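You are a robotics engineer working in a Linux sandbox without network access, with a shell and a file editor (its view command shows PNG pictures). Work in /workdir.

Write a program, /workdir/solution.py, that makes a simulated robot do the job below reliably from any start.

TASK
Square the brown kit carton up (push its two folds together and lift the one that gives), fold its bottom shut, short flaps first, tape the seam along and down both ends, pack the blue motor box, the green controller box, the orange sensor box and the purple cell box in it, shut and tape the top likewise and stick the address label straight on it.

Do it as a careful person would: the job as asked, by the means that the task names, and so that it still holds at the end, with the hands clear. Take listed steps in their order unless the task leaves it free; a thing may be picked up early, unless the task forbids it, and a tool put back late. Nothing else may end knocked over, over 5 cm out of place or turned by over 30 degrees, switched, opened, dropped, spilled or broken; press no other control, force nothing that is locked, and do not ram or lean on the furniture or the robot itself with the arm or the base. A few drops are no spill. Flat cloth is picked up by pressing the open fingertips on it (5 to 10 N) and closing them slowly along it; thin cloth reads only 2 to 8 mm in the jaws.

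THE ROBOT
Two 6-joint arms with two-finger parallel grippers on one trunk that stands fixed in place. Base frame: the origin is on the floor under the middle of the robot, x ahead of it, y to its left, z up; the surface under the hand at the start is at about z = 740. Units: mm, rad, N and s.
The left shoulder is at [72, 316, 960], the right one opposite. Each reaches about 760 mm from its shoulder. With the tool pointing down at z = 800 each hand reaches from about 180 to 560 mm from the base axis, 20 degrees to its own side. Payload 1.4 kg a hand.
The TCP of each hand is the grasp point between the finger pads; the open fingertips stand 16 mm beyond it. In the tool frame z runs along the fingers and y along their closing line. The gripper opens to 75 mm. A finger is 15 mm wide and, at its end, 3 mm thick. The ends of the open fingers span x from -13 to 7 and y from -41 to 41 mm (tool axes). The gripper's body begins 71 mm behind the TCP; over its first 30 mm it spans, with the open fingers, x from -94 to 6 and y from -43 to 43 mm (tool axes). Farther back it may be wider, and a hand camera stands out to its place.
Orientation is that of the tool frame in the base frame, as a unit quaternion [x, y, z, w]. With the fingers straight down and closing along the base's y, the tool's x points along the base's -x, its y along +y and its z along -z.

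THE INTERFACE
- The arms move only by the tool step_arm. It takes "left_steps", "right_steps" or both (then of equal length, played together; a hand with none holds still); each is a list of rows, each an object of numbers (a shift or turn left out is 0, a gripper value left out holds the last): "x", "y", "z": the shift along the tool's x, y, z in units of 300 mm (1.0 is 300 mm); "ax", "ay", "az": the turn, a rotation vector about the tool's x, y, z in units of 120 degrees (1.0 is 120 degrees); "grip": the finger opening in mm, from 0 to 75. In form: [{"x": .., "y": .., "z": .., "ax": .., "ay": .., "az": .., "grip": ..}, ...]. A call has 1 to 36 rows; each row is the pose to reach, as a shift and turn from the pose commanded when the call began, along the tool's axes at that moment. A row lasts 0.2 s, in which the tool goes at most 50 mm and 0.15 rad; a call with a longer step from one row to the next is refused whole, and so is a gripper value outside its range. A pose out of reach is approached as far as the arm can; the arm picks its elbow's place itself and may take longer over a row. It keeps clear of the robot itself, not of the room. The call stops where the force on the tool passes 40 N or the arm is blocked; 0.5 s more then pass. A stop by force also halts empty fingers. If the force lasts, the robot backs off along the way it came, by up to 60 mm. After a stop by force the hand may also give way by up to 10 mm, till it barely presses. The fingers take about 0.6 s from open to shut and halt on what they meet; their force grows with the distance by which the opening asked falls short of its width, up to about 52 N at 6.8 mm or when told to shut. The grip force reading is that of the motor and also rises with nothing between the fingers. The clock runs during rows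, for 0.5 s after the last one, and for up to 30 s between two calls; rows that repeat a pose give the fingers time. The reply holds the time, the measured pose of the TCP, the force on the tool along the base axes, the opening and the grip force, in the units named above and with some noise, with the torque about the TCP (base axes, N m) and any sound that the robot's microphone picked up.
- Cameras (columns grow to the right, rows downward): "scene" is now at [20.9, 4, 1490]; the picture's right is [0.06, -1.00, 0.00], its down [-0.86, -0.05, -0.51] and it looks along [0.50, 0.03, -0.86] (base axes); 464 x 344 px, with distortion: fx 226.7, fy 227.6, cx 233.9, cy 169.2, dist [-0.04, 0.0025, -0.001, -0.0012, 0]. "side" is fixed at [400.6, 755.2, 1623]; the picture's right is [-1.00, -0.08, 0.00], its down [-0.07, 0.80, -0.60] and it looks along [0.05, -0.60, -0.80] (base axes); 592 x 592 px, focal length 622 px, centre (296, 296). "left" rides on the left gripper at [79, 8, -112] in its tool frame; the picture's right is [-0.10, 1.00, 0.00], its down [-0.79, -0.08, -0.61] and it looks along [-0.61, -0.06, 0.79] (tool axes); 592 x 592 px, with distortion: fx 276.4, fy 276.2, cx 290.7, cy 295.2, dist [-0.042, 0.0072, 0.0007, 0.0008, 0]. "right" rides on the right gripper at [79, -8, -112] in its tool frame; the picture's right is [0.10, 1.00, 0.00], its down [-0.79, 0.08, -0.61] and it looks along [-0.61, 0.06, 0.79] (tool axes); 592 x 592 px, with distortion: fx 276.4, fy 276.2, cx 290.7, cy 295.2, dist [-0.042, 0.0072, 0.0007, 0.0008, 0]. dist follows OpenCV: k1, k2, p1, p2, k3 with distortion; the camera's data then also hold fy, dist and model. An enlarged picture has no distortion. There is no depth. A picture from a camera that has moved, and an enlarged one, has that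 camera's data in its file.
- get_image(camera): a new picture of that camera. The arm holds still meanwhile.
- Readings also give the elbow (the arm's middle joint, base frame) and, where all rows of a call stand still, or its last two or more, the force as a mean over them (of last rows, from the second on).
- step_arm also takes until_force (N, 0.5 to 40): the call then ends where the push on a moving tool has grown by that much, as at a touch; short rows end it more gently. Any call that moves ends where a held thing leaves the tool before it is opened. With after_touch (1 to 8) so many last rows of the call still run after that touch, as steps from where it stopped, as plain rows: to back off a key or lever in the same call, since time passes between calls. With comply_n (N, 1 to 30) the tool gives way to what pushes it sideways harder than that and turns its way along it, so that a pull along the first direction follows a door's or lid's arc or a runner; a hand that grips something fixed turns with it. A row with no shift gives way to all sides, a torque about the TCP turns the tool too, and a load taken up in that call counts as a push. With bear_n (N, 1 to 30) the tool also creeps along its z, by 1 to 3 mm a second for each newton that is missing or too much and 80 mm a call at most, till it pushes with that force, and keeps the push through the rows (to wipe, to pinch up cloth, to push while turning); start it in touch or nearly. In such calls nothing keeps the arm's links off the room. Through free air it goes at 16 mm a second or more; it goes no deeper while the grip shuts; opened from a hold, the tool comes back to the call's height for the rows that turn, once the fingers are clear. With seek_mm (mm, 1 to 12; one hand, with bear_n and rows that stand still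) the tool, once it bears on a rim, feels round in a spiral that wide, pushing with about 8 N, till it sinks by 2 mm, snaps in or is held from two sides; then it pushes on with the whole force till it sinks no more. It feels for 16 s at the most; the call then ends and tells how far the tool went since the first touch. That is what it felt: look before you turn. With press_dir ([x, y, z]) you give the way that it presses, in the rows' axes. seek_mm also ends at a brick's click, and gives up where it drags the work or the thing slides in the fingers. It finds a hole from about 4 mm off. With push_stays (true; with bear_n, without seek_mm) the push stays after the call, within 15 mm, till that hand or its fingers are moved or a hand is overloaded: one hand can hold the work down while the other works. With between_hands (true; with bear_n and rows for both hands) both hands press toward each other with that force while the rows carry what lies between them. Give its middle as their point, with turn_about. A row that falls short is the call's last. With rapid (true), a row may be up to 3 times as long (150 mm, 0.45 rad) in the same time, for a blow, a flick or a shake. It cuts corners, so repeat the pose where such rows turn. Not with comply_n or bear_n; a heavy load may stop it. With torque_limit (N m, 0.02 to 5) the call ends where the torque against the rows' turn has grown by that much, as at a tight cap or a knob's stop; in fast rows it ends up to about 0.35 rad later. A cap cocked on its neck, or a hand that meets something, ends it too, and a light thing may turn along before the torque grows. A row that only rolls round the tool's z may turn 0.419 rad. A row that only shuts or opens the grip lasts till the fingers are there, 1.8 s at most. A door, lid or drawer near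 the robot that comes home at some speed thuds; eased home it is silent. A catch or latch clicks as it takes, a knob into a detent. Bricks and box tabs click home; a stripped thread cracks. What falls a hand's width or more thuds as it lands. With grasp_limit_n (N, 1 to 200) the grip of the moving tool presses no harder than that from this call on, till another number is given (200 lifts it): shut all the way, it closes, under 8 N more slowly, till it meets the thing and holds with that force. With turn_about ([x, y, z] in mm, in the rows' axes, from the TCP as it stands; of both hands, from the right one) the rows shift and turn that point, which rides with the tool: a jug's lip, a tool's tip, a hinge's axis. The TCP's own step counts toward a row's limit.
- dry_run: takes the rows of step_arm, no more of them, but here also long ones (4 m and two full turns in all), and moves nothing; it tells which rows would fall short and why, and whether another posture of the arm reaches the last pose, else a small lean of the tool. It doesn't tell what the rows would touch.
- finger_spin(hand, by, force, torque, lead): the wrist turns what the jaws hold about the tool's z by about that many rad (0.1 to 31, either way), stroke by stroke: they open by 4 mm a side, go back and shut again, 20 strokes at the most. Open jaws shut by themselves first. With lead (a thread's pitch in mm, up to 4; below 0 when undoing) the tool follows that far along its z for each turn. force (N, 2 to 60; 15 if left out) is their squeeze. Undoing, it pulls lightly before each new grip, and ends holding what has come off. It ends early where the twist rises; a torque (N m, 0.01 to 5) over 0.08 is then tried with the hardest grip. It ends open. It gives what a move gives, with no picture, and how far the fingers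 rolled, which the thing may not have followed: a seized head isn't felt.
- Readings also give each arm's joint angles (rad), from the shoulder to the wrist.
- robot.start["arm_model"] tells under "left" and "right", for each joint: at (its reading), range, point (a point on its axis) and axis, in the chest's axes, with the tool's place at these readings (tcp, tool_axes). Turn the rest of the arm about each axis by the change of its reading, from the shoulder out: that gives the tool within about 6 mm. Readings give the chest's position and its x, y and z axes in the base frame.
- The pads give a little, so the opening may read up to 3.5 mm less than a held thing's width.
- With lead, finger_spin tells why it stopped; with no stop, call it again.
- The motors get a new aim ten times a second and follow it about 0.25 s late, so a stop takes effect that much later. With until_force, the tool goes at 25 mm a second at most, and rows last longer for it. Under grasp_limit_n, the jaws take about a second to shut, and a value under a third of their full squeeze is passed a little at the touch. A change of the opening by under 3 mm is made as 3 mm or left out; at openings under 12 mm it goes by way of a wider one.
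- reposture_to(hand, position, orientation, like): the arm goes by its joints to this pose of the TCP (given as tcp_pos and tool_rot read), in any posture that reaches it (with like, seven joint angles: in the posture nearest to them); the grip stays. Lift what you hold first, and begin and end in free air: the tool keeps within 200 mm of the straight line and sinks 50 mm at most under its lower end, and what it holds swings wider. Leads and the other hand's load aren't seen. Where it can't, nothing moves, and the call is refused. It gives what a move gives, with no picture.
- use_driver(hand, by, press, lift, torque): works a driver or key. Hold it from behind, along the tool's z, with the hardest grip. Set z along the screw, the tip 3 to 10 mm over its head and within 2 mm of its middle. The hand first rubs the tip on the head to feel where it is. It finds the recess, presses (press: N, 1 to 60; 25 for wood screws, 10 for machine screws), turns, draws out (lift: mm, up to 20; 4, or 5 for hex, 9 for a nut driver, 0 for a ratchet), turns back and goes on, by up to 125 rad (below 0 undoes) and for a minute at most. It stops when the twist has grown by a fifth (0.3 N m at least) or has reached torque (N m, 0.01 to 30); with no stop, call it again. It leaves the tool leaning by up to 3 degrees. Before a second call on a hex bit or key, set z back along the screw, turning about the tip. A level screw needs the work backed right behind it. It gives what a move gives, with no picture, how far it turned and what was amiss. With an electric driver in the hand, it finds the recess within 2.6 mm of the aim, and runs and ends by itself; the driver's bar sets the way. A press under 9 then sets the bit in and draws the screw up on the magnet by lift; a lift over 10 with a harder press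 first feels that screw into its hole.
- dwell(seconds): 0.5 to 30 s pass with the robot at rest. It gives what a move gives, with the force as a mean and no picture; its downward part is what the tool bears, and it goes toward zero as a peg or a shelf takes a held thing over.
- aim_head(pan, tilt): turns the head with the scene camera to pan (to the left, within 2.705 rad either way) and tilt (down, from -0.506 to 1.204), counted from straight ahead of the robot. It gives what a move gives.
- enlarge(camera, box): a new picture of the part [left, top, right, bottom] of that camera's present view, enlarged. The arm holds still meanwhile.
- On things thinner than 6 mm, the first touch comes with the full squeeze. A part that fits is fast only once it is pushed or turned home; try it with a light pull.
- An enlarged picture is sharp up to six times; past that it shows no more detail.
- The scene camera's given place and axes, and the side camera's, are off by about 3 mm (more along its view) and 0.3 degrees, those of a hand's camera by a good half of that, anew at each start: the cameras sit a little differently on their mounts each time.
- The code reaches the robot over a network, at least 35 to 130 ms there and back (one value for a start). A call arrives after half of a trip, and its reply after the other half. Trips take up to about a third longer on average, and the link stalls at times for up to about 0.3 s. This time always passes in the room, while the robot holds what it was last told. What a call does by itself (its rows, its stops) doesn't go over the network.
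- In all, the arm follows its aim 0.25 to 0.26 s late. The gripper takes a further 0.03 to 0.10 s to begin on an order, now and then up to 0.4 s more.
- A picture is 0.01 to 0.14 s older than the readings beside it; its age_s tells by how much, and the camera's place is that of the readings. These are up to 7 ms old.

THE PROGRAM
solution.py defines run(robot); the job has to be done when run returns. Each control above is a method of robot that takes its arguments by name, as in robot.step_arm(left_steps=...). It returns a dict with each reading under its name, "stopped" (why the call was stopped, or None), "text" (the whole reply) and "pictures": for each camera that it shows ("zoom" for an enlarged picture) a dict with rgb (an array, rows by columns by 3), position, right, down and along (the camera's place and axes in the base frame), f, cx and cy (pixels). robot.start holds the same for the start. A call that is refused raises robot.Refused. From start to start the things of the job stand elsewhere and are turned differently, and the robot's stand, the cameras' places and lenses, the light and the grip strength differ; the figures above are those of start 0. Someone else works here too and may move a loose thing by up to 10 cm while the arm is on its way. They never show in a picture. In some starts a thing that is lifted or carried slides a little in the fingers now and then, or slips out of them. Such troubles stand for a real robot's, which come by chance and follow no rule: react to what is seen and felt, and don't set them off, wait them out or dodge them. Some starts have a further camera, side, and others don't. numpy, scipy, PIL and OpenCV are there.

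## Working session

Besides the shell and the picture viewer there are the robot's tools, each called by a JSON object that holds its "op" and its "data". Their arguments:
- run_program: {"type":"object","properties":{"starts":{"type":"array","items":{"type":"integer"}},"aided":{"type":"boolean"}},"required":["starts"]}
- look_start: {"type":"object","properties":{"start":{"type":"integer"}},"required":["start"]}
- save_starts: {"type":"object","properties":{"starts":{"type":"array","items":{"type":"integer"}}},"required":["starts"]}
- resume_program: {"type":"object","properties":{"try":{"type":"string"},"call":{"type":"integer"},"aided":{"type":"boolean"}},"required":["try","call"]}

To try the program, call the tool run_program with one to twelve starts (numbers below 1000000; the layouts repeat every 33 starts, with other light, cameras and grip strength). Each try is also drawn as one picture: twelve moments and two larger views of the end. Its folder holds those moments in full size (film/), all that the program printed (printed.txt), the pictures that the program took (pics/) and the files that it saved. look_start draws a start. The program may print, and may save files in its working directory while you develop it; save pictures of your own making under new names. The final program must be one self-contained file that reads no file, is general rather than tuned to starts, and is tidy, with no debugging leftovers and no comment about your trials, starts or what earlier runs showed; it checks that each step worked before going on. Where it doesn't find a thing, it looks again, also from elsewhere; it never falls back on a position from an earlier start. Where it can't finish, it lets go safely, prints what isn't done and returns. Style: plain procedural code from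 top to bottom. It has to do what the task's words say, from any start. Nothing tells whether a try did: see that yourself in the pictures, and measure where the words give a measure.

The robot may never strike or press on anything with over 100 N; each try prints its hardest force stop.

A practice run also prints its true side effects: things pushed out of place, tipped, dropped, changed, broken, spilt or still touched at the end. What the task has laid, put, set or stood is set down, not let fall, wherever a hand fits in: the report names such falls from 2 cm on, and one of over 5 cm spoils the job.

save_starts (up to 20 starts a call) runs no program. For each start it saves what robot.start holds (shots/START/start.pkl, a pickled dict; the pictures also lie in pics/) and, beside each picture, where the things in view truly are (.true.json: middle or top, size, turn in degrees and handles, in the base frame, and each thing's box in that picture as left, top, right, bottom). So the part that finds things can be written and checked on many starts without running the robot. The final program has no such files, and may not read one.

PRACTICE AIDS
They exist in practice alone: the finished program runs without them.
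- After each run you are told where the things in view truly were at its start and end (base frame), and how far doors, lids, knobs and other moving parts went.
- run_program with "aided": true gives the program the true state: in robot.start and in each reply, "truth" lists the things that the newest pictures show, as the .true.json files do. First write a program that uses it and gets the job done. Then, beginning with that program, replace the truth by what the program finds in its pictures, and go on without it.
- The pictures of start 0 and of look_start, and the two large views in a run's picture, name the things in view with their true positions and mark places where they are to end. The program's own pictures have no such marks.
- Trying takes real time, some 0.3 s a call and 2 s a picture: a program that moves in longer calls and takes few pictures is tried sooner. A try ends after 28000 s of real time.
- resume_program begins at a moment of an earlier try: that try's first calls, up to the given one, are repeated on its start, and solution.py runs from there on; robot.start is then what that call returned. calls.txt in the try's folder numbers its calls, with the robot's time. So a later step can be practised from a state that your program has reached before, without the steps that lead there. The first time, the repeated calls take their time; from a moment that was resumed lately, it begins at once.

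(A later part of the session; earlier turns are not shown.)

```bash
cd /workdir; cat src/clear.py src/carton.py src/turn.py src/square.py
```

```text
# ---------------------------------------------------------------- keeping clear

def hand_balls(opening):
    """Balls (x, y, z, radius in the tool frame) that mark out a hand."""
    balls = []
    for z, back, thick in ((16, -10, 3), (0, -22, 6), (-17, -40, 12), (-32, -60, 20), (-43, -96, 27), (-66, -96, 27)):
        balls += [(x, s * (opening / 2 + thick), z, 0) for s in (-1, 1) for x in np.linspace(back, 6, 1 + math.ceil((6 - back) / 26))]
    balls += [(x, y, -74, 10) for x in (-85, -57, -30, -3) for y in (-34, 0, 34)]
    balls += [(-44, 0, z, 31) for z in (-105, -135, -165, -185)]
    return np.array(balls + [(10, 0, -118, 8), (40, 0, -118, 8), (79, 0, -117, 23)], float)


def arm_balls(hand, T, opening):
    """Balls in the base frame that mark out an arm with its tool at T."""
    points, own = chain(hand, joints_for(hand, T)[0])[0], hand_balls(opening)
    links = [np.column_stack([np.linspace(points[i], points[i + 1], n), np.full(n, r)]) for i, n, r in ((1, 7, 45), (2, 7, 42), (3, 3, 36))]
    own = np.vstack([own, S["held"].get(hand, np.zeros((0, 4)))])
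    return np.vstack([np.column_stack([at(T, own[:, :3]), own[:, 3]]), *links])


def distance(balls, blocks):
    """The least distance from balls to blocks (pose, half size, and the radius of their upright edges)."""
    least = 1000.0
    for T, half, *radius in blocks:
        r = radius[0] if radius else 0.0
        d = np.abs((balls[:, :3] - T[:3, 3]) @ T[:3, :3]) - half + (r, r, 0)
        d = np.column_stack([np.linalg.norm(np.maximum(d[:, :2], 0), axis=1) + np.minimum(d[:, :2].max(1), 0) - r, d[:, 2]])
        least = min(least, (np.linalg.norm(np.maximum(d, 0), axis=1) + np.minimum(d.max(1), 0) - balls[:, 3]).min())
    return least


def between(a, b):
    return (np.linalg.norm(a[:, None, :3] - b[None, :, :3], axis=2) - a[:, 3:] - b[:, 3]).min()


def blocks_but(names):
    return [block for name, blocks in S["things"].items() if name not in names for block in blocks]


def holding(hand, T, balls, weight=0.0, centre=(0, 0, 0)):
    """Notes that a hand carries a thing, which lies at T in the tool's frame."""
    S["held"][hand] = np.column_stack([at(T, balls[:, :3]), balls[:, 3]])
    S["load"][hand] = weight, at(T, centre)


def room(hand, poses, opening=None, but=()):
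    """How near an arm comes to the things on the table, but for some, at these poses."""
    opening = width(hand) if opening is None else opening
    return distance(np.vstack([arm_balls(hand, T, opening) for T in poses]), blocks_but(but))


def route(hand, B, opening):
    """Poses on a way by the joints to B, with the arm raised as far as the things in between need."""
    a, b = motor_joints(hand, S["aim"][hand])[0], motor_joints(hand, B)[0]
    enough = min(25, room(hand, [S["aim"][hand]], opening), room(hand, [B], opening)) - 3
    best = -1000, [B]
    for lifts in sorted(itertools.product((0, 0.15, 0.3, 0.5), repeat=2), key=sum):
        raised = [np.clip(q + lift * vec(0, -0.7, -0.6, 0.5, 0, 0), np.minimum(q, LOW + 0.15), np.maximum(q, HIGH - 0.15))
                  for q, lift in zip((a, b), lifts)]
        stops = [a, *raised, b]
        path = [true_pose(hand, p + (q - p) * t) for p, q in zip(stops, stops[1:])
                for t in np.linspace(0, 1, 1 + math.ceil(np.abs(q - p).max() / 0.11))[1:]][:-1] + [B]
        if reach_margin(hand, path) >= 0:
            best = max(best, (room(hand, path, opening), path), key=lambda c: c[0])
            if best[0] >= enough:
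                break
    if best[0] < enough: print('tight route',hand,best[0],enough)
    return best[1]


def travel(goals, grips=None, **options):
    """A quick move through free air; where the arms would meet on the way, one goes after the other."""
    for h in S["stopped"] & set(goals):
        start_afresh(h)
    opening = {h: max(width(h), (grips or {}).get(h, 0)) for h in HANDS}
    paths = {h: route(h, T, opening[h]) for h, T in goals.items()}
    plans = [[paths]]
    if len(paths) == 2:
        plans += [[{h: paths[h]} for h in order] for order in (HANDS, HANDS[::-1])]

    def apart(plan):
        now, least = dict(S["aim"]), 30.0
        for part in plan:
            for k in range(max(map(len, part.values()))):
                now.update({h: p[min(k, len(p) - 1)] for h, p in part.items()})
                least = min(least, between(*(arm_balls(h, now[h], opening[h]) for h in HANDS)))
        return least

    for part in max(plans, key=apart):
        stop = move(part, speed=380, turn=1.2, grips=grips, **options)
        if stop:
            return stop


# ---------------------------------------------------------------- finding the squared carton

STANCES = {"lying": rot(X, 0), "bottom up": rot(X, -90), "bottom away": rot(X, 180), "upright": rot(X, 90), "on end": rot(Y, -90) @ rot(X, -90)}
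SHORT_FLAPS, LONG_FLAPS = ("left", "right"), ("front", "back")
BOTTOM, TOP = -1, 1
HALF = vec(LONG / 2 + CARD, SHORT / 2 + CARD)


def carton_pose(stance, x):
    """The pose of the carton's middle from its x, y, turn and the angle between its walls."""
    lying = CARD + SHORT / 2 * math.sin(math.radians(x[3]))
    height = {"bottom up": HIGH_WALL / 2 + 77, "upright": (HIGH_WALL + CARD) / 2, "on end": HALF[0]}.get(stance, lying)
    return pose([x[0], x[1], TABLE + height], rot(Z, x[2]) @ STANCES[stance])


def tube(stance, x, flaps=None):
    a = math.radians(x[3])
    foot = pose([-SHORT / 2 * math.cos(a), 0, -CARD - SHORT / 2 * math.sin(a)])
    return panels(carton_pose(stance, x) @ foot, x[3], S["flaps"] if flaps is None else flaps)


def carton_is(stance, x):
    S["carton"] = stance, np.array(x, float)
    S["things"]["carton"] = list(tube(stance, x).values())


def carton_room(stance, x, flaps=None):
    """How near the carton would be to the other things, and to slipping off the table."""
    spots = np.array([[a, b, 0] for a in np.linspace(-1, 1, 5) for b in (-1, 1)])
    points = np.vstack([at(T, spots * half) for T, half in tube(stance, x, flaps).values()])
    free = distance(np.pad(points, ((0, 0), (0, 1))), blocks_but(("table", "carton")))
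    return min(free, x[0] - S["edge"] - 45 - 45 * abs(math.sin(math.radians(x[2]))))


def silhouette(pic, blocks, scale):
    mask = np.zeros([n // scale for n in pic["rgb"].shape[:2]], np.uint8)
    for px in project(pic, pic["C"], np.array([at(T, CORNERS * half) for T, half in blocks]).reshape(-1, 8, 3)):
        cv2.fillConvexPoly(mask, cv2.convexHull(np.int32(((px + 0.5) / scale - 0.5) * 8)), 1, shift=3)
    return mask > 0


def climb(score, x, steps, rounds=4):
    """Climbs to the best score near x with ever finer steps."""
    x, best = np.array(x, float), score(x)
    for size in 0.5 ** np.arange(rounds):
        for _ in range(12):
            before = best
            for d in np.diag(steps)[np.flatnonzero(steps)] * size:
                for trial in (x + d, x - d):
                    value = score(trial)
                    if value > best:
                        x, best = trial, value
                        break
            if best == before:
                break
    return x, best


def match_carton(pic, stance, x, widely):
    """The carton's numbers that fit a picture's brown best, the share of its outline that is seen there, and of how many points."""
    h, w = pic["rgb"].shape[:2]
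    brown = np.clip((brownness(pic) - 0.055) / 0.015, -1, 1) * ~pic["hidden"]
    brown = cv2.resize(brown, (w // 2, h // 2), interpolation=cv2.INTER_AREA)
    rigid = S["flaps"] != {}

    def score(x):
        return brown[silhouette(pic, tube(stance, x).values(), 2)].sum() if 1 < x[3] < 136 else -1e9

    starts = [np.array(x, float)]
    if widely:
        starts += [x + vec(a, b, c, 0) for a in (-70, 70) for b in (-70, 70) for c in (-40, 0, 40)]
    x = max((climb(score, s, (16, 16, 8, 0 if rigid else 12), 3) for s in starts), key=lambda c: c[1])[0]
    x, [(good, count)] = fit([pic], lambda x: ([pic["C"]], list(tube(stance, x).values())), x, (10, 10, 5, 1 if rigid else 8), (8, 5, 3, 3), near=2.3)
    return x, good / max(1, count), count


def carton_picture(span):
    pic = picture("scene", vec(*S["carton"][1][:2], TABLE + 110) + CORNERS * (span - 40, span, 110))
    note("carton", (pic, *S["carton"], dict(S["flaps"])))
    return pic


def find_carton(others=()):
    """Looks for the carton with the hands out of the way; it may also have one of some other stances."""
    travel(PARK)
    stance, x = S["carton"]
    for tilt, span in ((None, 230), (0.95, 400), (1.15, 400)):
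        if tilt:
            call("aim_head", pan=0.0, tilt=tilt)
            picture("scene")
        pic = carton_picture(span)
        found = [(*match_carton(pic, stance, x, span > 230), stance)]
        if found[0][1] < 0.75:
            found += [(*match_carton(pic, s, x, True), s) for s in (stance, *others)]
        seen, share, _, standing = max(found, key=lambda f: f[1])
        report(standing, seen, share)
        if share > 0.6:
            return carton_is(standing, seen)
    raise Trouble("I can't find the carton")


def carton_stayed(within=6.0):
    """Looks past the hands whether the carton is still where it was; if not, finds it anew."""
    stance, x = S["carton"]
    pic = carton_picture(230)
    seen, [(good, count)] = fit([pic], lambda x: ([pic["C"]], list(tube(stance, x).values())), x, (6, 6, 3, 0.5), (10, 6, 3, 3), near=2.3)
    print(f"[{DEV['n']}] stayed {seen-x} {good}/{count}")
    if good >= 0.6 * count and np.abs((seen - x) * (1, 1, 2, 0)).max() < within:
        return True
    find_carton()
    return False


def easiest(choices, ease, enough=10.0):
    """The first of some choices that is easy enough, or else the easiest."""
    best = -math.inf, None
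    for choice in choices:
        best = max(best, (ease(choice), choice), key=lambda b: b[0])
        if best[0] >= enough:
            break
    return best


def ease_of(keys, opening, but=("carton",), pressed=None):
    """How much room the hands' poses leave, in mm, to the other things and, also as commanded when pressing, to the ends of their reach."""
    reach = 120 * min(reach_margin(h, poses + (pressed or {}).get(h, [])) for h, poses in keys.items())
    if reach < 3:
        return reach - 50
    return min(reach, *(room(h, poses, opening, but) for h, poses in keys.items()))


def by_hand(steps):
    return {h: [step[h] for step in steps] for h in steps[0]}


# ---------------------------------------------------------------- turning the carton over

HEEL = vec(-10, 0, 16)


def squeeze_pose(point, inward, dip):
    """Both fingertips on an end wall, their line dip off the upright; the fingers stay nearly level, as they slide otherwise."""
    slant = max(math.radians(64), math.acos(min(1.0, 0.22 / math.sin(math.radians(np.clip(dip, 5, 90))))))
    ahead = np.cross(Z, inward) * -np.sign(inward[1])
    d = math.cos(math.radians(dip)) * ahead - math.sin(math.radians(dip)) * Z
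    return tip_pose(point, tool_axes(math.cos(slant) * d + math.sin(slant) * inward, -inward), HEEL)


def bearing(p):
    """The way from between the shoulders to a place, in degrees; both arms reach alike across it."""
    return math.degrees(math.atan2(p[1], p[0] - 60))


TURNS = {"lying": ("bottom up", -90, 90), "bottom up": ("on end", 0, -90), "on end": ("upright", 0, -90)}
SQUEEZE = 14.0


def plan_turn(stance, x, goal, facing, spot):
    """A quarter turn between the hands, which take the carton at a spot so far ahead of and above its middle, turn it to face
    a way, tip it over and set it down at goal. Gives how easy that is, the hands' poses along it, and the carton's numbers after it."""
    then, yaw, angle = TURNS[stance]
    skew = (x[2] - yaw - facing + 90) % 180 - 90
    level = pose(carton_pose(stance, x)[:3, 3], rot(Z, facing + skew))
    corners = np.vstack([at(inv(level) @ T, CORNERS * half) for T, half in tube(stance, x).values()])
    half, after = HALF[int(yaw == 0)], vec(*goal, facing + yaw, 90)

    def hold(hand, dip, t, straight=1.0, gap=0.0, push=0.0, up=0.0):
        R = rot(Z, facing + skew * (1 - straight)) @ rot(Y, angle * t)
        middle = vec(*(x[:2] + (t + straight) / 2 * (goal - x[:2])), TABLE + up - (corners @ R[2]).min())
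        own = np.interp(straight, (0, 1), (np.clip(facing + skew, *sorted((bearing(x) / 2 - 4, bearing(x) / 2 + 4))), facing))
        inward, front = -SIDE[hand] * R[:, 1], -SIDE[hand] * rot(Z, own) @ Y
        shear = spot[1] / math.tan(math.radians(x[3])) if push == 0 and t == 0 and stance == "lying" else 0
        point = middle + R @ vec(spot[0], -shear, spot[1]) - (half + gap + 20 * np.linalg.norm(inward - front)) * inward
        return pressing(hand, squeeze_pose(point, front, dip), push * inward + 0.03 * up * Z, HEEL)

    def dip_at(hand, t):
        for dip in range(114, 83, -6) if (angle < 0) == (t == 0) else range(15, 46, 6):
            if all(reach_margin(hand, [hold(hand, dip, t, *how)]) > 0.05 for how in ((t, 35, 0, 15), (1, 0, SQUEEZE, -6 * t), (1, 0, SQUEEZE, 25))):
                return dip

    ends = {h: (dip_at(h, 0), dip_at(h, 1)) for h in HANDS}
    if None in ends["left"] + ends["right"]:
        return -1000, None, None
    sweep = np.sign(angle) * min(78, *(abs(b - a) for a, b in ends.values()))

    def both(t, straight=1.0, **how):
        return {h: hold(h, (sum(ends[h]) - sweep) / 2 + sweep * t, t, straight, **how) for h in HANDS}

    keys = [both(0, 0, gap=20), both(0), both(1), both(1, gap=20)]
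    free = min(12, carton_room(then, after) - 5, *(room(h, [k[h] for k in keys], 40, ["carton"]) for h in HANDS))
    DEV['info']=(ends,sweep,round(free))
    return free + min(0.3 * abs(sweep), 1.5 * (abs(sweep) - 54)), both, after


def quarter_turn(near):
    """Tips the carton over between the hands to its next stance, near a place."""
    stance, x = S["carton"]
    spots = {"lying": [(-32, 10), (-32, 30)], "bottom up": [(30, 33)], "on end": [(31, 28), (31, 10)]}[stance]
    best = -1000, None, None
    for dx, dy, share, spot in itertools.product((0, -20, 25, 50), (0, -25, 25), (0.3, 0.8), spots):
        goal = near + (dx, dy)
        score, both, after = plan_turn(stance, x, goal, share * bearing(goal), spot)
        if score - 0.04 * math.hypot(dx, dy) > best[0]:
            best = score - 0.04 * math.hypot(dx, dy), both, after; DEV['best']=(round(score),DEV['info'],after,spot)
    _, both, after = best
    if both is None:
        raise Trouble("the carton is out of the hands' reach")
    print('turn',stance,DEV['best'])
    travel(both(0, 0, gap=35, up=15), grips={h: 40 for h in HANDS})
    if not carton_stayed(9):
        return
    together([both(0, 0, gap=18)], speed=120)
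    settle(both(0, 0, gap=18), 2.5)
    together([both(0, 0), both(0, 0, push=0.6 * SQUEEZE), both(0, 0.5, push=0.6 * SQUEEZE), both(0, push=SQUEEZE), both(0, push=SQUEEZE, up=25)], speed=80); show('lifted'); film('li')
    together([both(t, push=SQUEEZE, up=25) for t in np.linspace(0, 1, 7)[1:]], speed=120); show('turned'); film('tu')
    together([both(1, push=SQUEEZE * 0.7, up=-6)], speed=60); show('down'); film('do')
    together([both(1), both(1, gap=35, up=15)], speed=100)
    carton_is(TURNS[stance][0], after)
    find_carton([stance])


def slide(goal):
    """Pinches a standing long flap near one end and slides the carton over the table with it."""
    stance, x = S["carton"]

    def hold(side, end, lean, t):
        o, u, w = mouth(stance, x + t * (goal - x))
        return pose(o + side * (SHORT + CARD) / 2 * w + end * 60 * u + 54 * Z, rot(w, end * lean) @ tool_axes(-Z, end * u))

    def ease(choice):
        hand, *how = choice
        ways = [hold(*how, t) for t in np.linspace(0, 1, 5)]
        return min(40, ease_of({hand: ways + [shifted(T, 55 * Z) for T in ways[::4]]}, 50)) - abs(how[2] - 40) / 4

    score, (hand, *how) = easiest(itertools.product(HANDS, (-1, 1), (-1, 1), (40, 48, 20)), ease, 40)
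    print('slide',x,goal,hand,how,score)
    if score < -20:
        if np.abs(goal - x).max() < 15:
            raise Trouble("the carton is out of the hands' reach")
        return slide((x + goal) / 2)
    first, last = hold(*how, 0), hold(*how, 1)
    travel({**PARK, hand: shifted(first, 55 * Z)}, grips={hand: 50})
    if not carton_stayed(10):
        return
    move({hand: first}, speed=120)
    settle({hand: first}, 3)
    move({}, grips={hand: 0}, grasp_limit_n=25); show('pinched',[hand])
    if width(hand) > 1:
        move({hand: [hold(*how, t) for t in np.linspace(0, 1, 7)[1:]]}, speed=110, turn=0.6)
        settle({hand: last}, 3); show('slid',[hand])
        carton_is(stance, goal)
    move({}, grips={hand: 40})
    move({hand: shifted(S["aim"][hand], 55 * Z)})
    find_carton()


def bring_carton(ease, xs, yaws):
    """Slides the standing carton to the nearest place where a step is easy, if it isn't where it stands."""
    stance, x = S["carton"]

    def easy(x):
        free = carton_room(stance, x) - 5
        return free - 30 if free < -5 else min(free, ease(x))

    x = x - vec(0, 0, 180 * round((x[2] - yaws[0]) / 180), 0)
    carton_is(stance, x)
    places = sorted((vec(*p, x[3]) for p in itertools.product(xs, range(-80, 121, 20), yaws)),
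                    key=lambda p: np.linalg.norm((p - x)[:2]) + 3 * abs(p[0] - xs[0]) + 5 * abs(p[2] - yaws[0]))
    if min(yaws) - 3 < x[2] < max(yaws) + 3 and easy(x) > 6:
        return
    best, goal = easiest(places, easy, 11)
    print('bring',x,goal,best)
    for _ in range(5):
        x = S["carton"][1]
        if np.abs((x - goal) * (1, 1, 2, 0)).max() < 25 and easy(x) > min(best - 5, 3):
            return
        slide(goal)
    if easy(S["carton"][1]) < -30:
        raise Trouble("I can't slide the carton to where I can work on it")


# ---------------------------------------------------------------- squaring the carton up

EDGE = vec(6, 0, 16)


def heading(yaw):
    u = rot(Z, yaw) @ X
    return u, np.cross(Z, u)


def together(steps, **options):
    return move(by_hand(steps), **options)


def leaning(u, inward):
    """Fingers down, leaning along u and closing along it, with the camera toward the robot."""
    return tool_axes(math.tan(math.radians(inward)) * u - Z, np.cross(u, Z))


def wall_pose(point, inward, dip, slant):
    """Both fingertips on a wall at a point: slant off the wall's plane, and in it dip below the way ahead."""
    ahead = np.cross(Z, inward) * -np.sign(inward[1])
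    d = math.cos(math.radians(dip)) * ahead - math.sin(math.radians(dip)) * Z
    return tip_pose(point, tool_axes(math.cos(math.radians(slant)) * d + math.sin(math.radians(slant)) * inward, inward), EDGE)


def drag_flat(T, goal):
    """Draws the flat carton over the table with two fingertips on it."""
    points = {"left": vec(-70, -30, 8), "right": vec(110, -30, 12)}

    def on(T, h):
        return tip_pose(at(T, points[h]), leaning(T[:3, 0], 10 * SIDE[h]))

    way = {h: on(goal, h)[:3, 3] - on(T, h)[:3, 3] for h in HANDS}
    travel({h: shifted(on(T, h), 80 * Z) for h in HANDS}, grips={h: 0 for h in HANDS})
    move({h: [shifted(on(T, h), 15 * Z), shifted(on(T, h), -3 * Z), pressing(h, on(T, h), -6 * Z)]
          + [pressing(h, on(blend(T, goal, t), h), -6 * Z + 3 * unit(way[h])) for t in (0.05, 0.5, 1)] for h in HANDS}, speed=100)
    move({h: [where(h), shifted(where(h), 80 * Z)] for h in HANDS})


def lift_fold(T, height):
    """Pushes the two folds together, lifts the right one and takes it over past the square, so that the carton stays up."""
    o, u = T[:3, 3], T[:3, 0]
    L, R = tip_pose(o - 118 * u, leaning(u, 35)), tip_pose(o + 268 * u + height * Z, leaning(u, -35))
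    travel({"left": shifted(L, 90 * Z), "right": shifted(R, 90 * Z)}, grips={h: 0 for h in HANDS})
    move({"left": [shifted(L, 15 * Z), shifted(L, -5 * Z)], "right": [shifted(R, 15 * Z), R]}, speed=90)
    settle({"right": R}, 0.8)
    lag = (S["aim"]["right"][:3, 3] - R[:3, 3]) * Z
    L = tip_pose(at(where("left"), TIP), L[:3, :3])
    move({"left": pressing("left", L, -20 * Z), "right": pressing("right", shifted(R, lag - 14 * u), -3 * u)}, speed=70)
    fold, stop = at(where("right"), TIP), at(L, TIP)
    show('touch'); print('fold',(fold-o)@T[:3,:3],'stop',(stop-o)@T[:3,:3])

    def arc(angle, push):
        point = fold - SHORT * u + SHORT * (rot(np.cross(u, Z), angle) @ u) - min(5, angle / 2.4) * Z
        return pressing("right", tip_pose(point, R[:3, :3]), push if np.ndim(push) else push * unit(stop - point))

    def both(angle, push):
        return {"left": pressing("left", L, push / 2 * u - (12 + push / 3) * Z), "right": arc(angle, push)}

    for steps in (((0, 30), (4.5, 32)), ((8, 28), (13, 18), (25, 11)), ((45, 7), (70, 6), (92, 5))):
        if together([both(*step) for step in steps], speed=90):
            return
        show(f'arc{steps[-1]}')
        if (at(where("right"), TIP) - at(S["aim"]["right"], TIP)) @ u < steps[-1][1] * 0.9:
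            return
    fold = at(where("right"), TIP) + SHORT * (u - Z) + 2.6 * u + 5 * Z
    move({"left": pressing("left", L, 3 * u - 10 * Z), "right": [arc(98, -4.5 * u - 4 * Z), arc(98, -3 * u - 14 * Z)]}, speed=70)
    L = where("left")
    move({"left": [L, shifted(L, 30 * Z - 20 * u), shifted(L, 150 * Z - 150 * u)]}, speed=150)
    move({"right": [arc(angle, -2 * u - 12 * Z) for angle in (110, 122, 133)]}, speed=70)
    show('over',['right'])
    call("dwell", seconds=6)
    move({"right": [arc(133, 0 * Z)] + [shifted(arc(angle, 0 * Z), 6 * Z) for angle in (120, 105, 90)]}, speed=80)


def hands_up(height=70):
    """Takes both hands off what they touch, up and outward."""
    move({h: [where(h), shifted(where(h), height * Z + 0.3 * height * SIDE[h] * Y)] for h in HANDS}, speed=150)


def push_lying(x, goal_y):
    """Pushes the lying carton sideways by the foot of a wall."""
    u, w = heading(x[2])
    hand = "left" if goal_y < x[1] else "right"
    foot = vec(x[0], x[1], TABLE + 12) - SHORT / 2 * math.cos(math.radians(x[3])) * u

    def beside(middle, u, gap):
        return wall_pose(middle - SIDE[hand] * (HALF[0] + gap) * u, SIDE[hand] * u, 90, 42)

    end = vec(x[0], goal_y, foot[2])
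    travel({hand: shifted(beside(foot, u, 45), 170 * Z)}, grips={hand: 70})
    move({hand: [shifted(beside(foot, u, 45), 45 * Z), beside(foot, u, 12), beside(foot, u, -5), beside(end, -Y, -6),
                 beside(end, -Y, 20), shifted(beside(end, -Y, 50), 170 * Z)]}, speed=120)
```

```bash
cd /workdir; cat src/things.py src/pack.py src/dev.py; cat exp/x3.py exp/common.py
```

```text
# ---------------------------------------------------------------- finding the other things

BOXES = {"blue": (vec(37.5, 25, 14), 241, 18), "green": (vec(42.5, 27, 11), 146, 17),
         "orange": (vec(30, 22.5, 12), 33, 10), "purple": (vec(31, 20, 11), 293, 18)}
BOARD = TABLE + 8
LABEL, FEEDER = vec(57, 38, 0), (pose([26, 0, -37.5]), vec(59, 60, 37.5))
ROLL = vec(-107, 58.5, 0)


def colours(pic):
    """Hue in degrees, strength of colour and brightness of each pixel."""
    rgb = cv2.GaussianBlur(np.asarray(pic["rgb"], np.float32), (0, 0), 0.7)
    a, b = ((rgb[..., k] - rgb[..., k + 1]) / (rgb.sum(2) + 40) for k in (0, 1))
    return np.degrees(np.arctan2(b, a)), np.hypot(a, b), rgb.mean(2)


def hued(pic, hue, spread, least=0.06):
    """1 where a picture has a hue, -1 where it has another, 0 where it is grey."""
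    hues, strength, _ = colours(pic)
    return np.clip((spread - np.abs((hues - hue + 180) % 360 - 180)) / 3, -1, 1) * np.clip((strength - least) / 0.04 + 0.5, 0, 1)


def disc(centre, radius, heights):
    return np.array([centre + vec(radius * math.cos(a), radius * math.sin(a), z) for a in np.arange(24) * math.pi / 12 for z in heights])


def match(pic, guesses, parts):
    """Shifts and turns level poses till the parts (corners, likeness), painted in order, cover what is most like them.
    Gives the best pose, and the pixels under the last part."""
    likeness = np.array([like for _, like in parts])
    canvas = np.zeros(likeness.shape[1:], np.uint8)

    def score(T):
        canvas[:] = 0
        for k, (corners, _) in enumerate(parts):
            cv2.fillConvexPoly(canvas, cv2.convexHull(np.int32(project(pic, pic["C"], at(T, corners)) * 8)), k + 1, shift=3)
        x, y, w, h = cv2.boundingRect(canvas)
        return sum(like[y:y + h, x:x + w][canvas[y:y + h, x:x + w] == k + 1].sum() for k, like in enumerate(likeness))

    def best_near(T):
        x = climb(lambda x: score(T @ pose([x[0], x[1], 0], rot(Z, x[2]))), np.zeros(3), (4, 4, 6), 5)[0]
        return T @ pose([x[0], x[1], 0], rot(Z, x[2]))

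    T = max(map(best_near, guesses), key=score)
    score(T)
    return T, canvas == len(parts)


def share_of(likeness, pixels):
    return likeness[pixels].sum() / max(1, pixels.sum())


def round_about(T, span):
    return T[0, 3] - span, T[0, 3] + span, T[1, 3] - span, T[1, 3] + span


def see_box(pic, area, name, hidden=(), floor=BOARD):
    """A box's pose (its middle, x along it) in an area of the table, or None."""
    half, hue, spread = BOXES[name]
    hues, strength, light = colours(pic)
    like = hued(pic, hue, spread + np.interp(strength, (0.18, 0.24), (0, 10)), 0.05)
    like[silhouette(pic, [(T, size + 4) for T, size in hidden], 1)] = 0
    pale = np.clip((0.05 - strength) / 0.02, 0, 1) * np.clip(light / 120, 0, 1)
    T = find_shape(pic, np.maximum(like, 0) * (hues % 360 > 22) * np.clip(strength / 0.25, 0.3, 1), floor + half[2], oblong(half + 2), 55, range(0, 180, 15), area, 3.0)[0]
    wood = cv2.dilate(np.float32(like < -0.5), np.ones((41, 41)))
    T, inside = match(pic, [T @ pose(0 * Z, rot(Z, a)) for a in (0, 45, 90, 135)], [(CORNERS * half, like + 0.4 * pale * wood)])
    return T if share_of(like, inside) > 0.15 else None


def see_gun(pic, area):
    """The tape gun's pose, from its red core and handle, or None."""
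    red = hued(pic, 1, 10, 0.1)

    def shape(x, y):
        return np.minimum(np.hypot(x, y) - 37, oblong((66, 13))(x + 127, y + 25))

    T, score = find_shape(pic, np.maximum(red, 0), TABLE + 50, shape, 200, range(-90, 150, 5), area, 4.0, 12.0)
    if score < 0.4:
        return None
    red -= 0.3 * (1 - np.abs(red)) * np.clip(colours(pic)[2] / 100, 0, 1)
    T, core = match(pic, [shifted(T, -21 * Z)], [(CORNERS * (64.5, 10, 15.5) + (-127.5, -25, 0), red), (disc(0 * Z, 36.5, [27.5]), red)])
    return T @ pose(-ROLL) if share_of(red, core) > 0.4 else None


def see_label(pic, area):
    """The pose of the label on its feeder, with x toward the feeder's back, or None."""
    _, strength, light = colours(pic)
    view = plan_view(pic, light, TABLE + 75, area, 4.0)
    dark, bright = np.percentile(view[view > 0], (2, 99))
    white = np.clip((light - dark) / (bright - dark) * 4 - 2, -1, 1) * (strength < 0.12)

    def shape(x, y):
        return np.where(x < -30, 100, oblong(LABEL)(x, y))

    T, score = find_shape(pic, (white + 1) / 2, TABLE + 75, shape, 70, range(-60, 61, 5), area, 3.0, 18.0)
    T, paper = match(pic, [T], [(at(FEEDER[0], CORNERS * (FEEDER[1] - (4, 4, 0))), -white), (CORNERS * LABEL, white)])
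    feeder = silhouette(pic, [(T @ FEEDER[0], FEEDER[1])], 1) & ~paper
    return T if score > 0.4 and share_of(white, paper) > 0.2 and share_of(white, feeder) < -0.3 else None


def gun_blocks(G):
    """The tape gun: roller, roll, handle and side plate. G lies in the roller, with -x toward the handle."""
    return [(G, vec(12, 12, 26), 12), (G @ pose(ROLL), vec(55, 55, 29), 55), (G @ pose([-228, 33.5, 0]), vec(71, 11, 17)),
            (G @ pose([-50, 18, 0], rot(Z, -20)), vec(50, 22, 29))]


def it_is(name, T):
    """Notes where a thing lies, and gives that pose."""
    S["places"][name] = T
    S["things"][name] = gun_blocks(T) if name == "gun" else [(T, LABEL), (T @ FEEDER[0], FEEDER[1])] if name == "label" else [(T, BOXES[name][0])]
    return T


def see(name, pic, area):
    if name in BOXES:
        return see_box(pic, area, name, S["things"].get("carton", ()))
    return see_gun(pic, area) if name == "gun" else see_label(pic, area)


def find(name, area):
    """Looks for a thing in an area with the head's camera, then all over the table, then with the head turned."""
    hand = "left" if name in BOXES else "right"
    travel({hand: PARK[hand]})
    for pan, region in ((0.0, area), (0.0, (190, 720, -660, 660)), (0.35 * SIDE[hand], (190, 720, -660, 660))):
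        if pan:
            call("aim_head", pan=pan, tilt=1.04)
            picture("scene")
        T = see(name, picture("scene", [[x, y, z] for x in region[:2] for y in region[2:] for z in (TABLE, TABLE + 75)]), region)
        if T is not None:
            middle = T @ pose(ROLL - (35, 0, 0)) if name == "gun" else T
            T = see(name, picture("scene", at(middle, CORNERS * (170 if name == "gun" else 90, 90, 40))), round_about(middle, 170))
        if pan:
            call("aim_head", pan=0.0, tilt=1.04)
            picture("scene")
        if T is not None:
            report_thing(name, T)
            return it_is(name, T)
    raise Trouble(f"I can't find the {name}" + " box" * (name in BOXES))


def look_closely(hand, name):
    """Looks at a thing with the camera of the hand that hovers over it, or else with the head's; tells how far it is from where it was."""
    before = S["places"][name]
    middle = before @ pose(ROLL - (35, 0, 0)) if name == "gun" else before
    T = see(name, picture(hand), round_about(middle, 150))
    if T is None:
        T = find(name, round_about(middle, 200))
    report_thing(name, T)
    if name in BOXES and T[:3, 0] @ before[:3, 0] < 0:
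        T = T @ pose(0 * Z, rot(Z, 180))
    return np.linalg.norm(at(it_is(name, T), 50 * np.eye(3)) - at(before, 50 * np.eye(3)), axis=1).max()


def find_table(pic):
    """Where the table's top begins, and where the white sheet leans at its back."""
    area = (195, 860, -450, 450)
    things = [(T, half + 18) for T, half, *_ in blocks_but(("table", "stand"))]
    free = plan_view(pic, ~silhouette(pic, things, 1), TABLE, area, 3.0) > 0.9
    view = cv2.blur(plan_view(pic, pic["rgb"] * ~pic["hidden"][..., None], TABLE, area, 3.0), (3, 3))
    light = view.sum(2) + 1
    tint = view / light[..., None]
    bare = free & (tint[..., 0] < 0.36) & (light > 60)
    bare[:55] = bare[145:] = False
    tint, light = tint - np.median(tint[bare], 0), light / np.median(light[bare])

    def first(pixels, least, start):
        rows = np.convolve(pixels[start:].sum(1) > least, np.ones(8), "valid") == 8
        return area[0] + 3.0 * (start + (rows.argmax() if rows.any() else len(rows)))

    S["edge"] = first((np.abs(tint).max(2) < 0.025) & (light > 0.65), 30, 0)
    foot = first((free & (tint[..., 0] > 0.008) & (light > 0.95))[:, 70:], 14, int((S["edge"] + 320 - area[0]) / 3))
    S["things"]["easel"] = [(pose([foot, 0, TABLE], rot(Y, 33)) @ pose([20, 0, 150]), vec(20, 350, 160))]


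def note_board():
    """The board that the boxes lie on, from their places."""
    places = np.array([S["places"][name] for name in BOXES])
    turn = np.angle(np.sum((places[:, 0, 0] + 1j * places[:, 1, 0]) ** 4), deg=True) / 4
    S["things"]["board"] = [(on_table([*places[:, :2, 3].mean(0), turn]), vec(110, 110, BOARD - TABLE))]


def survey(flat):
    """Finds all the things round the flat carton."""
    S["things"]["carton"] = list(panels(flat, 2).values())
    travel(PARK)
    find("gun", (250, 700, -560, -120))
    find("label", (300, 700, -640, -320))
    area = (200, 680, 100, 600)
    for name in ("purple", "green", "blue", "orange"):
        find(name, area)
        area = round_about(pose(np.mean([T[:3, 3] for name, T in S["places"].items() if name in BOXES], 0)), 200)
    note_board()
    find_table(picture("scene"))


# ---------------------------------------------------------------- packing

# For each box: where it goes along the carton (toward the hand's camera), in which row (1: away from the robot),
# how far from its middle it is held, and how far the hand leans away from its camera.
SLOTS = {"blue": (-35, 1, 24, 0), "green": (-39, -1, 28, 0), "orange": (47, 1, -16, 13), "purple": (47, -1, -17, 13)}
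FLOOR = TABLE + 2 * CARD


def box_hold(name, lean=0.0, roll=0.0):
    """The tool's pose in the frame of a box that it holds across."""
    return pose([SLOTS[name][2], 0, BOXES[name][0][2]], rot(X, roll) @ rot(Y, -SLOTS[name][3] - lean) @ tool_axes(-Z, X))


def leant(T, lean):
    """A pose of the left hand with the fingers turned so far away from the shoulder."""
    return pose(T[:3, 3], rot(np.cross(T[:3, 3] - (60, 300, 0), Z), lean) @ T[:3, :3])


def way_in(name, x):
    """The tool's poses from over the carton down to a box's place. The hand leans away from the wall, so the box lands on its inner edge."""
    along, row, _, pitch = SLOTS[name]
    frame, half = pose([x[0], x[1], FLOOR], rot(Z, x[2])), BOXES[name][0]
    side = row * np.sign(frame[:3, 1] @ (frame[:3, 3] - (60, 300, 0)))
    across, slope = (44, 25) if row > 0 else (29, 15)
    edge = vec(0, -side * half[1], -half[2])
    last = pose(vec(along, side * across, 3) + edge * (1, 1, 0), rot(X, side * slope)) @ pose(-edge) @ box_hold(name)
    middle = shifted(last, vec(1.5 * pitch - 1.5, side * 0.8 * slope, 0) - last[:3, 3] * (1, 1, 0))
    way = []
    for up, most in ((185, 30), (140, 16), (95, 4)):
        choices = [leant(frame @ shifted(middle, up * Z), lean) for lean in np.linspace(0, most, 5)]
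        way.append(max(choices, key=lambda T: min(0.12, reach_margin("left", [T]))))
    return way + [frame @ T for T in (shifted(middle, 62 * Z), shifted(last, 42 * Z), last)]


def packing_ease(x):
    return min(120 * reach_margin("left", way_in(name, x)) for name in SLOTS)


def pick_box(name):
    """Takes a box across with the left hand and lifts it; tells whether the hand holds it."""
    half = BOXES[name][0]

    def ease(how):
        T = S["places"][name] @ pose(0 * Z, rot(Z, how[0])) @ box_hold(name, *how[1:])
        return ease_of({"left": [T, shifted(T, 60 * Z)]}, 75, (name, "table"))

    tilts = sorted(itertools.product((0, -8, 8, -16, 16, -24, 24), (0, -7, 7, -14, 14, -21, 21)), key=lambda t: math.hypot(t[0], 1.5 * t[1]))
    score, (turn, lean, roll) = easiest([(turn, *tilt) for tilt in tilts for turn in (0, 180)], ease, 7)
    print('pick',name,turn,lean,roll,score)
    if score < -20:
        raise Trouble(f"the {name} box is out of reach")
    hold = pose(0 * Z, rot(Z, turn)) @ box_hold(name, lean, roll)
    travel({"left": shifted(S["places"][name] @ hold, 60 * Z), "right": PARK["right"]}, grips={"left": 75}, hold=1)
    if look_closely("left", name) > 18:
        return False
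    T = S["places"][name] @ hold
    move({"left": [shifted(T, 30 * Z), T]}, speed=100)
    settle({"left": T}); show('at',['left'])
    if where("left")[2, 3] < T[2, 3] + 6:
        move({}, grips={"left": 0}, grasp_limit_n=18); show('gripped',['left'])
    if abs(width("left") - 2 * half[1]) > 6:
        move({}, grips={"left": 75})
        move({"left": shifted(T, 60 * Z)})
        return False
    del S["things"][name]
    holding("left", inv(hold), np.pad(CORNERS * half, ((0, 0), (0, 1))), 0.8)
    move({"left": shifted(T, 60 * Z)}, speed=120); film('lifted',T[:3,3],300)
    return True


def pack_box(name):
    """Puts a box into the carton; tells whether it is in."""
    thick = 2 * BOXES[name][0][1]
    if not pick_box(name):
        return False
    for _ in range(3):
        way = way_in(name, S["carton"][1])
        if width("left") < thick - 6 or travel({"left": way[0]}) or carton_stayed(4):
            break
    if width("left") > thick - 6:
        move({"left": way[1:3]}, speed=100)
        settle({"left": way[2]}); show('entering',['left']); film('entering',way[2][:3,3],380)
        move({"left": way[3:5]}, speed=80)
        settle({"left": way[4]}, 2.5, 1)
        move({"left": shifted(way[5], S["aim"]["left"][:3, 3] - way[4][:3, 3])}, speed=80)
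        settle({"left": way[5]}, 2.5, 1); show('in',['left']); film('in',way[-1][:3,3]+60*Z,380); tipsnap('in','left',290,290)
    packed = width("left") > thick - 6
    S["held"], S["load"] = {}, {}
    move({}, grips={"left": thick + 8})
    if packed:
        move({"left": way[-2::-1]}, speed=130); tipsnap('out','left',290,290); print([(n[:5],t['centre'],t['yaw'],t['tilt']) for n,t in truth().items() if n.endswith(' box')], way[-1]@inv(box_hold(name))[:,3])
    return packed


def pack():
    for name in SLOTS:
        for attempt in range(6):
            bring_carton(packing_ease, (400, 380, 420, 360, 440), (-105, -112, -120, -98))
            if pack_box(name):
                break
            if attempt or name not in S["things"]:
                find(name, round_about(S["places"][name], 250))
        else:
            raise Trouble(f"I can't get the {name} box into the carton")
        mark(name)
        find_carton()


# ---------------------------------------------------------------- development only
import pickle, os, json, copy, time
np.set_printoptions(precision=1, suppress=True, linewidth=170)
_call = call
_print = print


def print(*a, **k):
    with open("out.txt", "a") as f:
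        _print(*a, **k, file=f)


DEV = {"n": 0, "t0": time.time()}


def call(name, **args):
    r = _call(name, **args)
    DEV["n"] += 1
    DEV["truth"] = r.get("truth", DEV.get("truth"))
    with open("log.txt", "a") as f:
        a = {k: (len(v) if k.endswith("steps") else v) for k, v in args.items()}
        keep = [l for l in r["text"].split("\n") if not l.startswith(("chest", "head", "left_elbow", "right_elbow"))]
        f.write(f"#{DEV['n']} {name} {a} real {time.time()-DEV['t0']:.1f} stopped={r.get('stopped')} | " + " | ".join(keep) + "\n")
    return r


_move = move


def move(*a, **k):
    out = _move(*a, **k)
    with open("rec.jsonl", "a") as f:
        r = S["reply"]
        f.write(json.dumps({"n": DEV["n"], "t": r["t"], "stop": out, "truth": r.get("truth"), **{h: {"aim": S["aim"][h].tolist(), "T": where(h).tolist(), "F": r[h + "_wrist_force"], "M": r[h + "_torque"], "w": width(h)} for h in HANDS}}) + "\n")
    return out


def mark(name):
    """Saves the program's state so that a try can be resumed here."""
    print(f"== mark {name} call {DEV['n']} t {S['reply']['t']}")
    st = {k: v for k, v in S.items() if k not in ("robot", "reply")}
    st["lens"] = {c: dict({k: v for k, v in p.items() if k not in ("brown", "light")}, rgb=np.zeros(p["rgb"].shape, np.uint8)) for c, p in st.get("lens", {}).items()}
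    pickle.dump((DEV["n"], st), open(f"mark_{name}.pkl", "wb"))


def restore(robot, blob):
    import base64, zlib
    n, st = pickle.loads(zlib.decompress(base64.b64decode(blob)))
    S.update(st)
    S.setdefault("places", {}); S.setdefault("load", {}); S.setdefault("held", {}); S.setdefault("things", {"table": [(pose([600, 0, TABLE - 50]), vec(450, 900, 50))]})
    S["things"]["stand"] = STAND; S.setdefault("heard", ""); S.setdefault("stopped", set())
    S["robot"] = robot
    S["reply"] = robot.start
    DEV["n"] = n


def show(tag="", hands=HANDS):
    for h in hands:
        T, A = where(h), S["aim"][h]
        print(f"[{DEV['n']}] {tag} {h[0]} tip {at(T,TIP)} off {at(T,TIP)-at(A,TIP)} roff {np.degrees(rotvec(T[:3,:3]@A[:3,:3].T))} F {force(h)} w {width(h)} m {motor_joints(h,A)[1]:.2f}", (S["reply"]["stopped"] or "")[:70])


def snap(name, camera="side", centre=None, span=None):
    """Debug picture: the whole view, or an enlargement round a point (span in mm)."""
    from PIL import Image
    if centre is None:
        r = call("get_image", camera=camera)
        p = r["pictures"][camera]
    else:
        c = S.setdefault("devcams", {}).get(camera)
        if c is None or camera in HANDS:
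            c = call("get_image", camera=camera)["pictures"][camera]
            c = S["devcams"][camera] = dict({k: v for k, v in c.items() if k != "rgb"}, shape=c["rgb"].shape)
        d = np.asarray(centre, float) - c["position"]
        z = d @ c["along"]
        u, v, half = c["cx"] + c["f"] * (d @ c["right"]) / z, c["cy"] + c["f"] * (d @ c["down"]) / z, c["f"] * span / z / 2
        H, W = c["shape"][:2]
        hv = half * H / W
        r = call("enlarge", camera=camera, box=[int(max(0, u - half)), int(max(0, v - hv)), int(min(W, u + half)), int(min(H, v + hv))])
        p = r["pictures"]["zoom"]
    Image.fromarray(np.asarray(p["rgb"], np.uint8)).save(f"s{DEV['n']:04d}_{name}.png")
    return p


def truth(name=None):
    T = {t["name"].replace("brown kit ", ""): t for t in DEV.get("truth") or []}
    return T if name is None else T.get(name)


def tell(tag=""):
    T = truth()
    out = []
    for n, t in T.items():
        if "now" in t:
            if abs(t["now"]) > 0.95: out.append(f"{''.join(w[0] for w in n.split()[1:])}={t['now']:.1f}")
    c = T.get("carton")
    print(f"[{DEV['n']}] {tag} carton", c and (c["centre"], c["yaw"], c["tilt"]), " ".join(sorted(out)))


def note(name, thing):
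    pickle.dump((thing, {k: v for k, v in S.items() if k != "robot"}, DEV.get("truth")), open(f"n{DEV['n']:04d}_{name}.pkl", "wb"))


def start_no():
    return int(os.getcwd().split("start")[-1].split("_")[0])


def true_carton():
    """(stance, numbers, flaps) from the truth of the panels in view."""
    from scipy.optimize import least_squares
    T = truth(); obs = {}; flaps = dict(S.get("flaps", {})); ang = None
    for n, t in T.items():
        w = n.split()
        if n == "carton": obs["front"] = t["centre"]
        elif w[0] == "carton" and w[-1] == "wall": obs[w[1]] = t["centre"]; ang = t["now"] if w[1] != "back" else 180 - t["now"]
        elif w[0] == "carton" and w[-1] == "flap":
            k = (w[1], -1 if w[2] == "bottom" else 1); obs[k] = t["centre"]; flaps[k] = t["now"]
    if len(obs) < 3: return None
    c = np.mean(list(obs.values()), 0); best = None
    for st in STANCES:
        for yaw in (-90, 90):
            def f(x):
                B = tube(st, x, flaps)
                return np.concatenate([B[k][0][:3, 3] - v for k, v in obs.items()] + [[0 if ang is None else 3 * (x[3] - ang)]])
            r = least_squares(f, [c[0], c[1], yaw, ang or 90], max_nfev=12)
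            if best is None or r.cost < best[0]: best = (r.cost, st, r.x, yaw)
    return best[1], best[2], flaps, math.sqrt(2 * best[0] / len(obs))


def report(stance, x, share):
    t = true_carton() if DEV.get("truth") else None
    print(f"[{DEV['n']}] SEEN {stance} {x} share {share:.2f}", f"TRUE {t[0]} {t[1]} rms {t[3]:.1f} err {x - t[1]}" if t else "")


def report_thing(name, T):
    t = next((t for n, t in truth().items() if n.startswith({"gun": "red tape", "label": "address"}.get(name, name))), None)
    x = table_numbers(T @ pose([-141.5, 50.5, 0]) if name == "gun" else T)
    print(f"[{DEV['n']}] SEEN {name} {x}", t and (t["centre"], t["yaw"], t["tilt"]))


def film(name, centre=(430, 0, 860), span=560):
    if DEV.get("film"):
        snap(name, "side" if "side" in DEV.setdefault("cams", list(S["robot"].start["pictures"]) + ["side"] * (start_no() == 45)) else "scene", vec(*centre), span); tell(name)
def run(robot):
    restore(robot,BLOB); DEV['film']=True
    print('sealed',seal(TOP)); mark('sealed')
    o,u,w=mouth(*S['carton']); 
    if DEV.get("truth"): note('taped',carton_picture(230)); snap('top','scene',o,380); snap('top','side',o,380)
    bring_gun(S['home']); film('home',(400,-300,800)); travel(PARK); mark('home')
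def tipsnap(name,h,half=50,cy=262):
    from PIL import Image
    r=call('enlarge',camera=h,box=[290-half,cy-half,290+half,cy+half])
    Image.fromarray(np.asarray(r['pictures']['zoom']['rgb'],np.uint8)).save(f"s{DEV['n']:04d}_{name}{h[0]}.png")
def look_from(hand,eye,target,tiltdeg=25):
    best=None
    for roll in range(0,360,10):
        R=tool_axes(target-eye,rot(Z,roll)@X+0.3*Z*math.sin(math.radians(roll)))@rot(Y,tiltdeg); T=pose(eye-R@vec(79,0,-112),R)
        m=min(motor_joints(hand,T)[1],0.4); low=at(T,[[0,41,16],[0,-41,16],[-94,0,-90]])[:,2].min()
        sc=m+min(low-830,0)*0.01
        if best is None or sc>best[0]: best=(sc,T)
    return best
def savepic(name,p):
    from PIL import Image
    Image.fromarray(np.asarray(p['rgb'],np.uint8)).save(f"s{DEV['n']:04d}_{name}.png"); pickle.dump(p,open(f"p{DEV['n']:04d}_{name}.pkl",'wb'))
OFF=vec(4.5,4.5,0)
def gun_truth():
    g=truth('red tape gun'); return pose(vec(*g['centre'])+OFF,rot(Z,g['yaw']))@pose([141.5,-50.5,0])
def grasp(b,x=-200,flip=False):
    b=math.radians(b); return pose([x,33.5,-4],tool_axes(vec(math.sin(b),0,-math.cos(b)),X if flip else -X))
def gun_at(p,s,psi):
    a=math.radians(psi); x=-(math.cos(a)*Z+math.sin(a)*s); z=np.cross(Z,s); return pose(p,np.column_stack([x,np.cross(z,x),z]))
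def gunlines():
    def box(c,h):
        pts=CORNERS*h+c; return [pts[[i,j]] for i in range(8) for j in range(i) if np.abs(CORNERS[i]-CORNERS[j]).sum()==2]
    def cyl(c,r,h):
        a=np.linspace(0,2*np.pi,40); return [np.column_stack([c[0]+r*np.cos(a),c[1]+r*np.sin(a),np.full(40,z)]) for z in (-h,h)]
    return box(vec(-234.5,33.5,0),vec(64.5,10,16.5))+cyl((0,0),12,25)+cyl((-107,58.5),54.5,25)+[np.array([[-12,26,-25],[-12,26,25.]])]
def overlay(name,p,lines):
    im=cv2.resize(np.ascontiguousarray(p['rgb'],np.uint8),None,fx=1.5,fy=1.5,interpolation=cv2.INTER_CUBIC)
    for l in lines: cv2.polylines(im,[np.int32((project(p,p['C'],l)*1.5+0.25)*8)],False,(0,255,0),1,cv2.LINE_AA,3)
    cv2.imwrite(f"s{DEV['n']:04d}_{name}.png",im[...,::-1]); pickle.dump(p,open(f"p{DEV['n']:04d}_{name}.pkl",'wb'))
def gunpic(name,G,cam='scene',pts=None):
    p=picture(cam,at(G,CORNERS*(175,85,30)+(-143,50,0)) if pts is None else pts); overlay(name,p,[at(G,l) for l in gunlines()]); return p
def grip(h,g,hold=0,**o): return move({},grips={h:g},hold=hold,**o)
def gun_now(): return where('right')@inv(S['g2'])
def gun_aim(G,F=0*Z): return pressing('right',G@S['g2'],F,inv(S['g2'])[:3,3])
def gshow(tag,o,s):
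    G=gun_now(); A=S['aim']['right']@inv(S['g2']); B=np.column_stack([s,np.cross(Z,s),Z])
    psi=lambda G: math.degrees(math.atan2(-G[:3,0]@s,-G[2,0]))
    t=truth('red tape gun')
    print(f"[{DEV['n']}] {tag} roller {(G[:3,3]-o)@B} psi {psi(G):.1f} roll {math.degrees(math.asin(G[2,2])):.1f} aim-at {(A[:3,3]-G[:3,3])@B} F {force('right')@B} w {width('right')}",S['reply']['stopped'] or '',[l for l in S['reply']['text'].split('\n') if 'sound' in l or 'hear' in l])
def views(name,c,span=260,cams=('side','scene')):
    for cam in cams: snap(name+cam[:2],cam,c,span)
```

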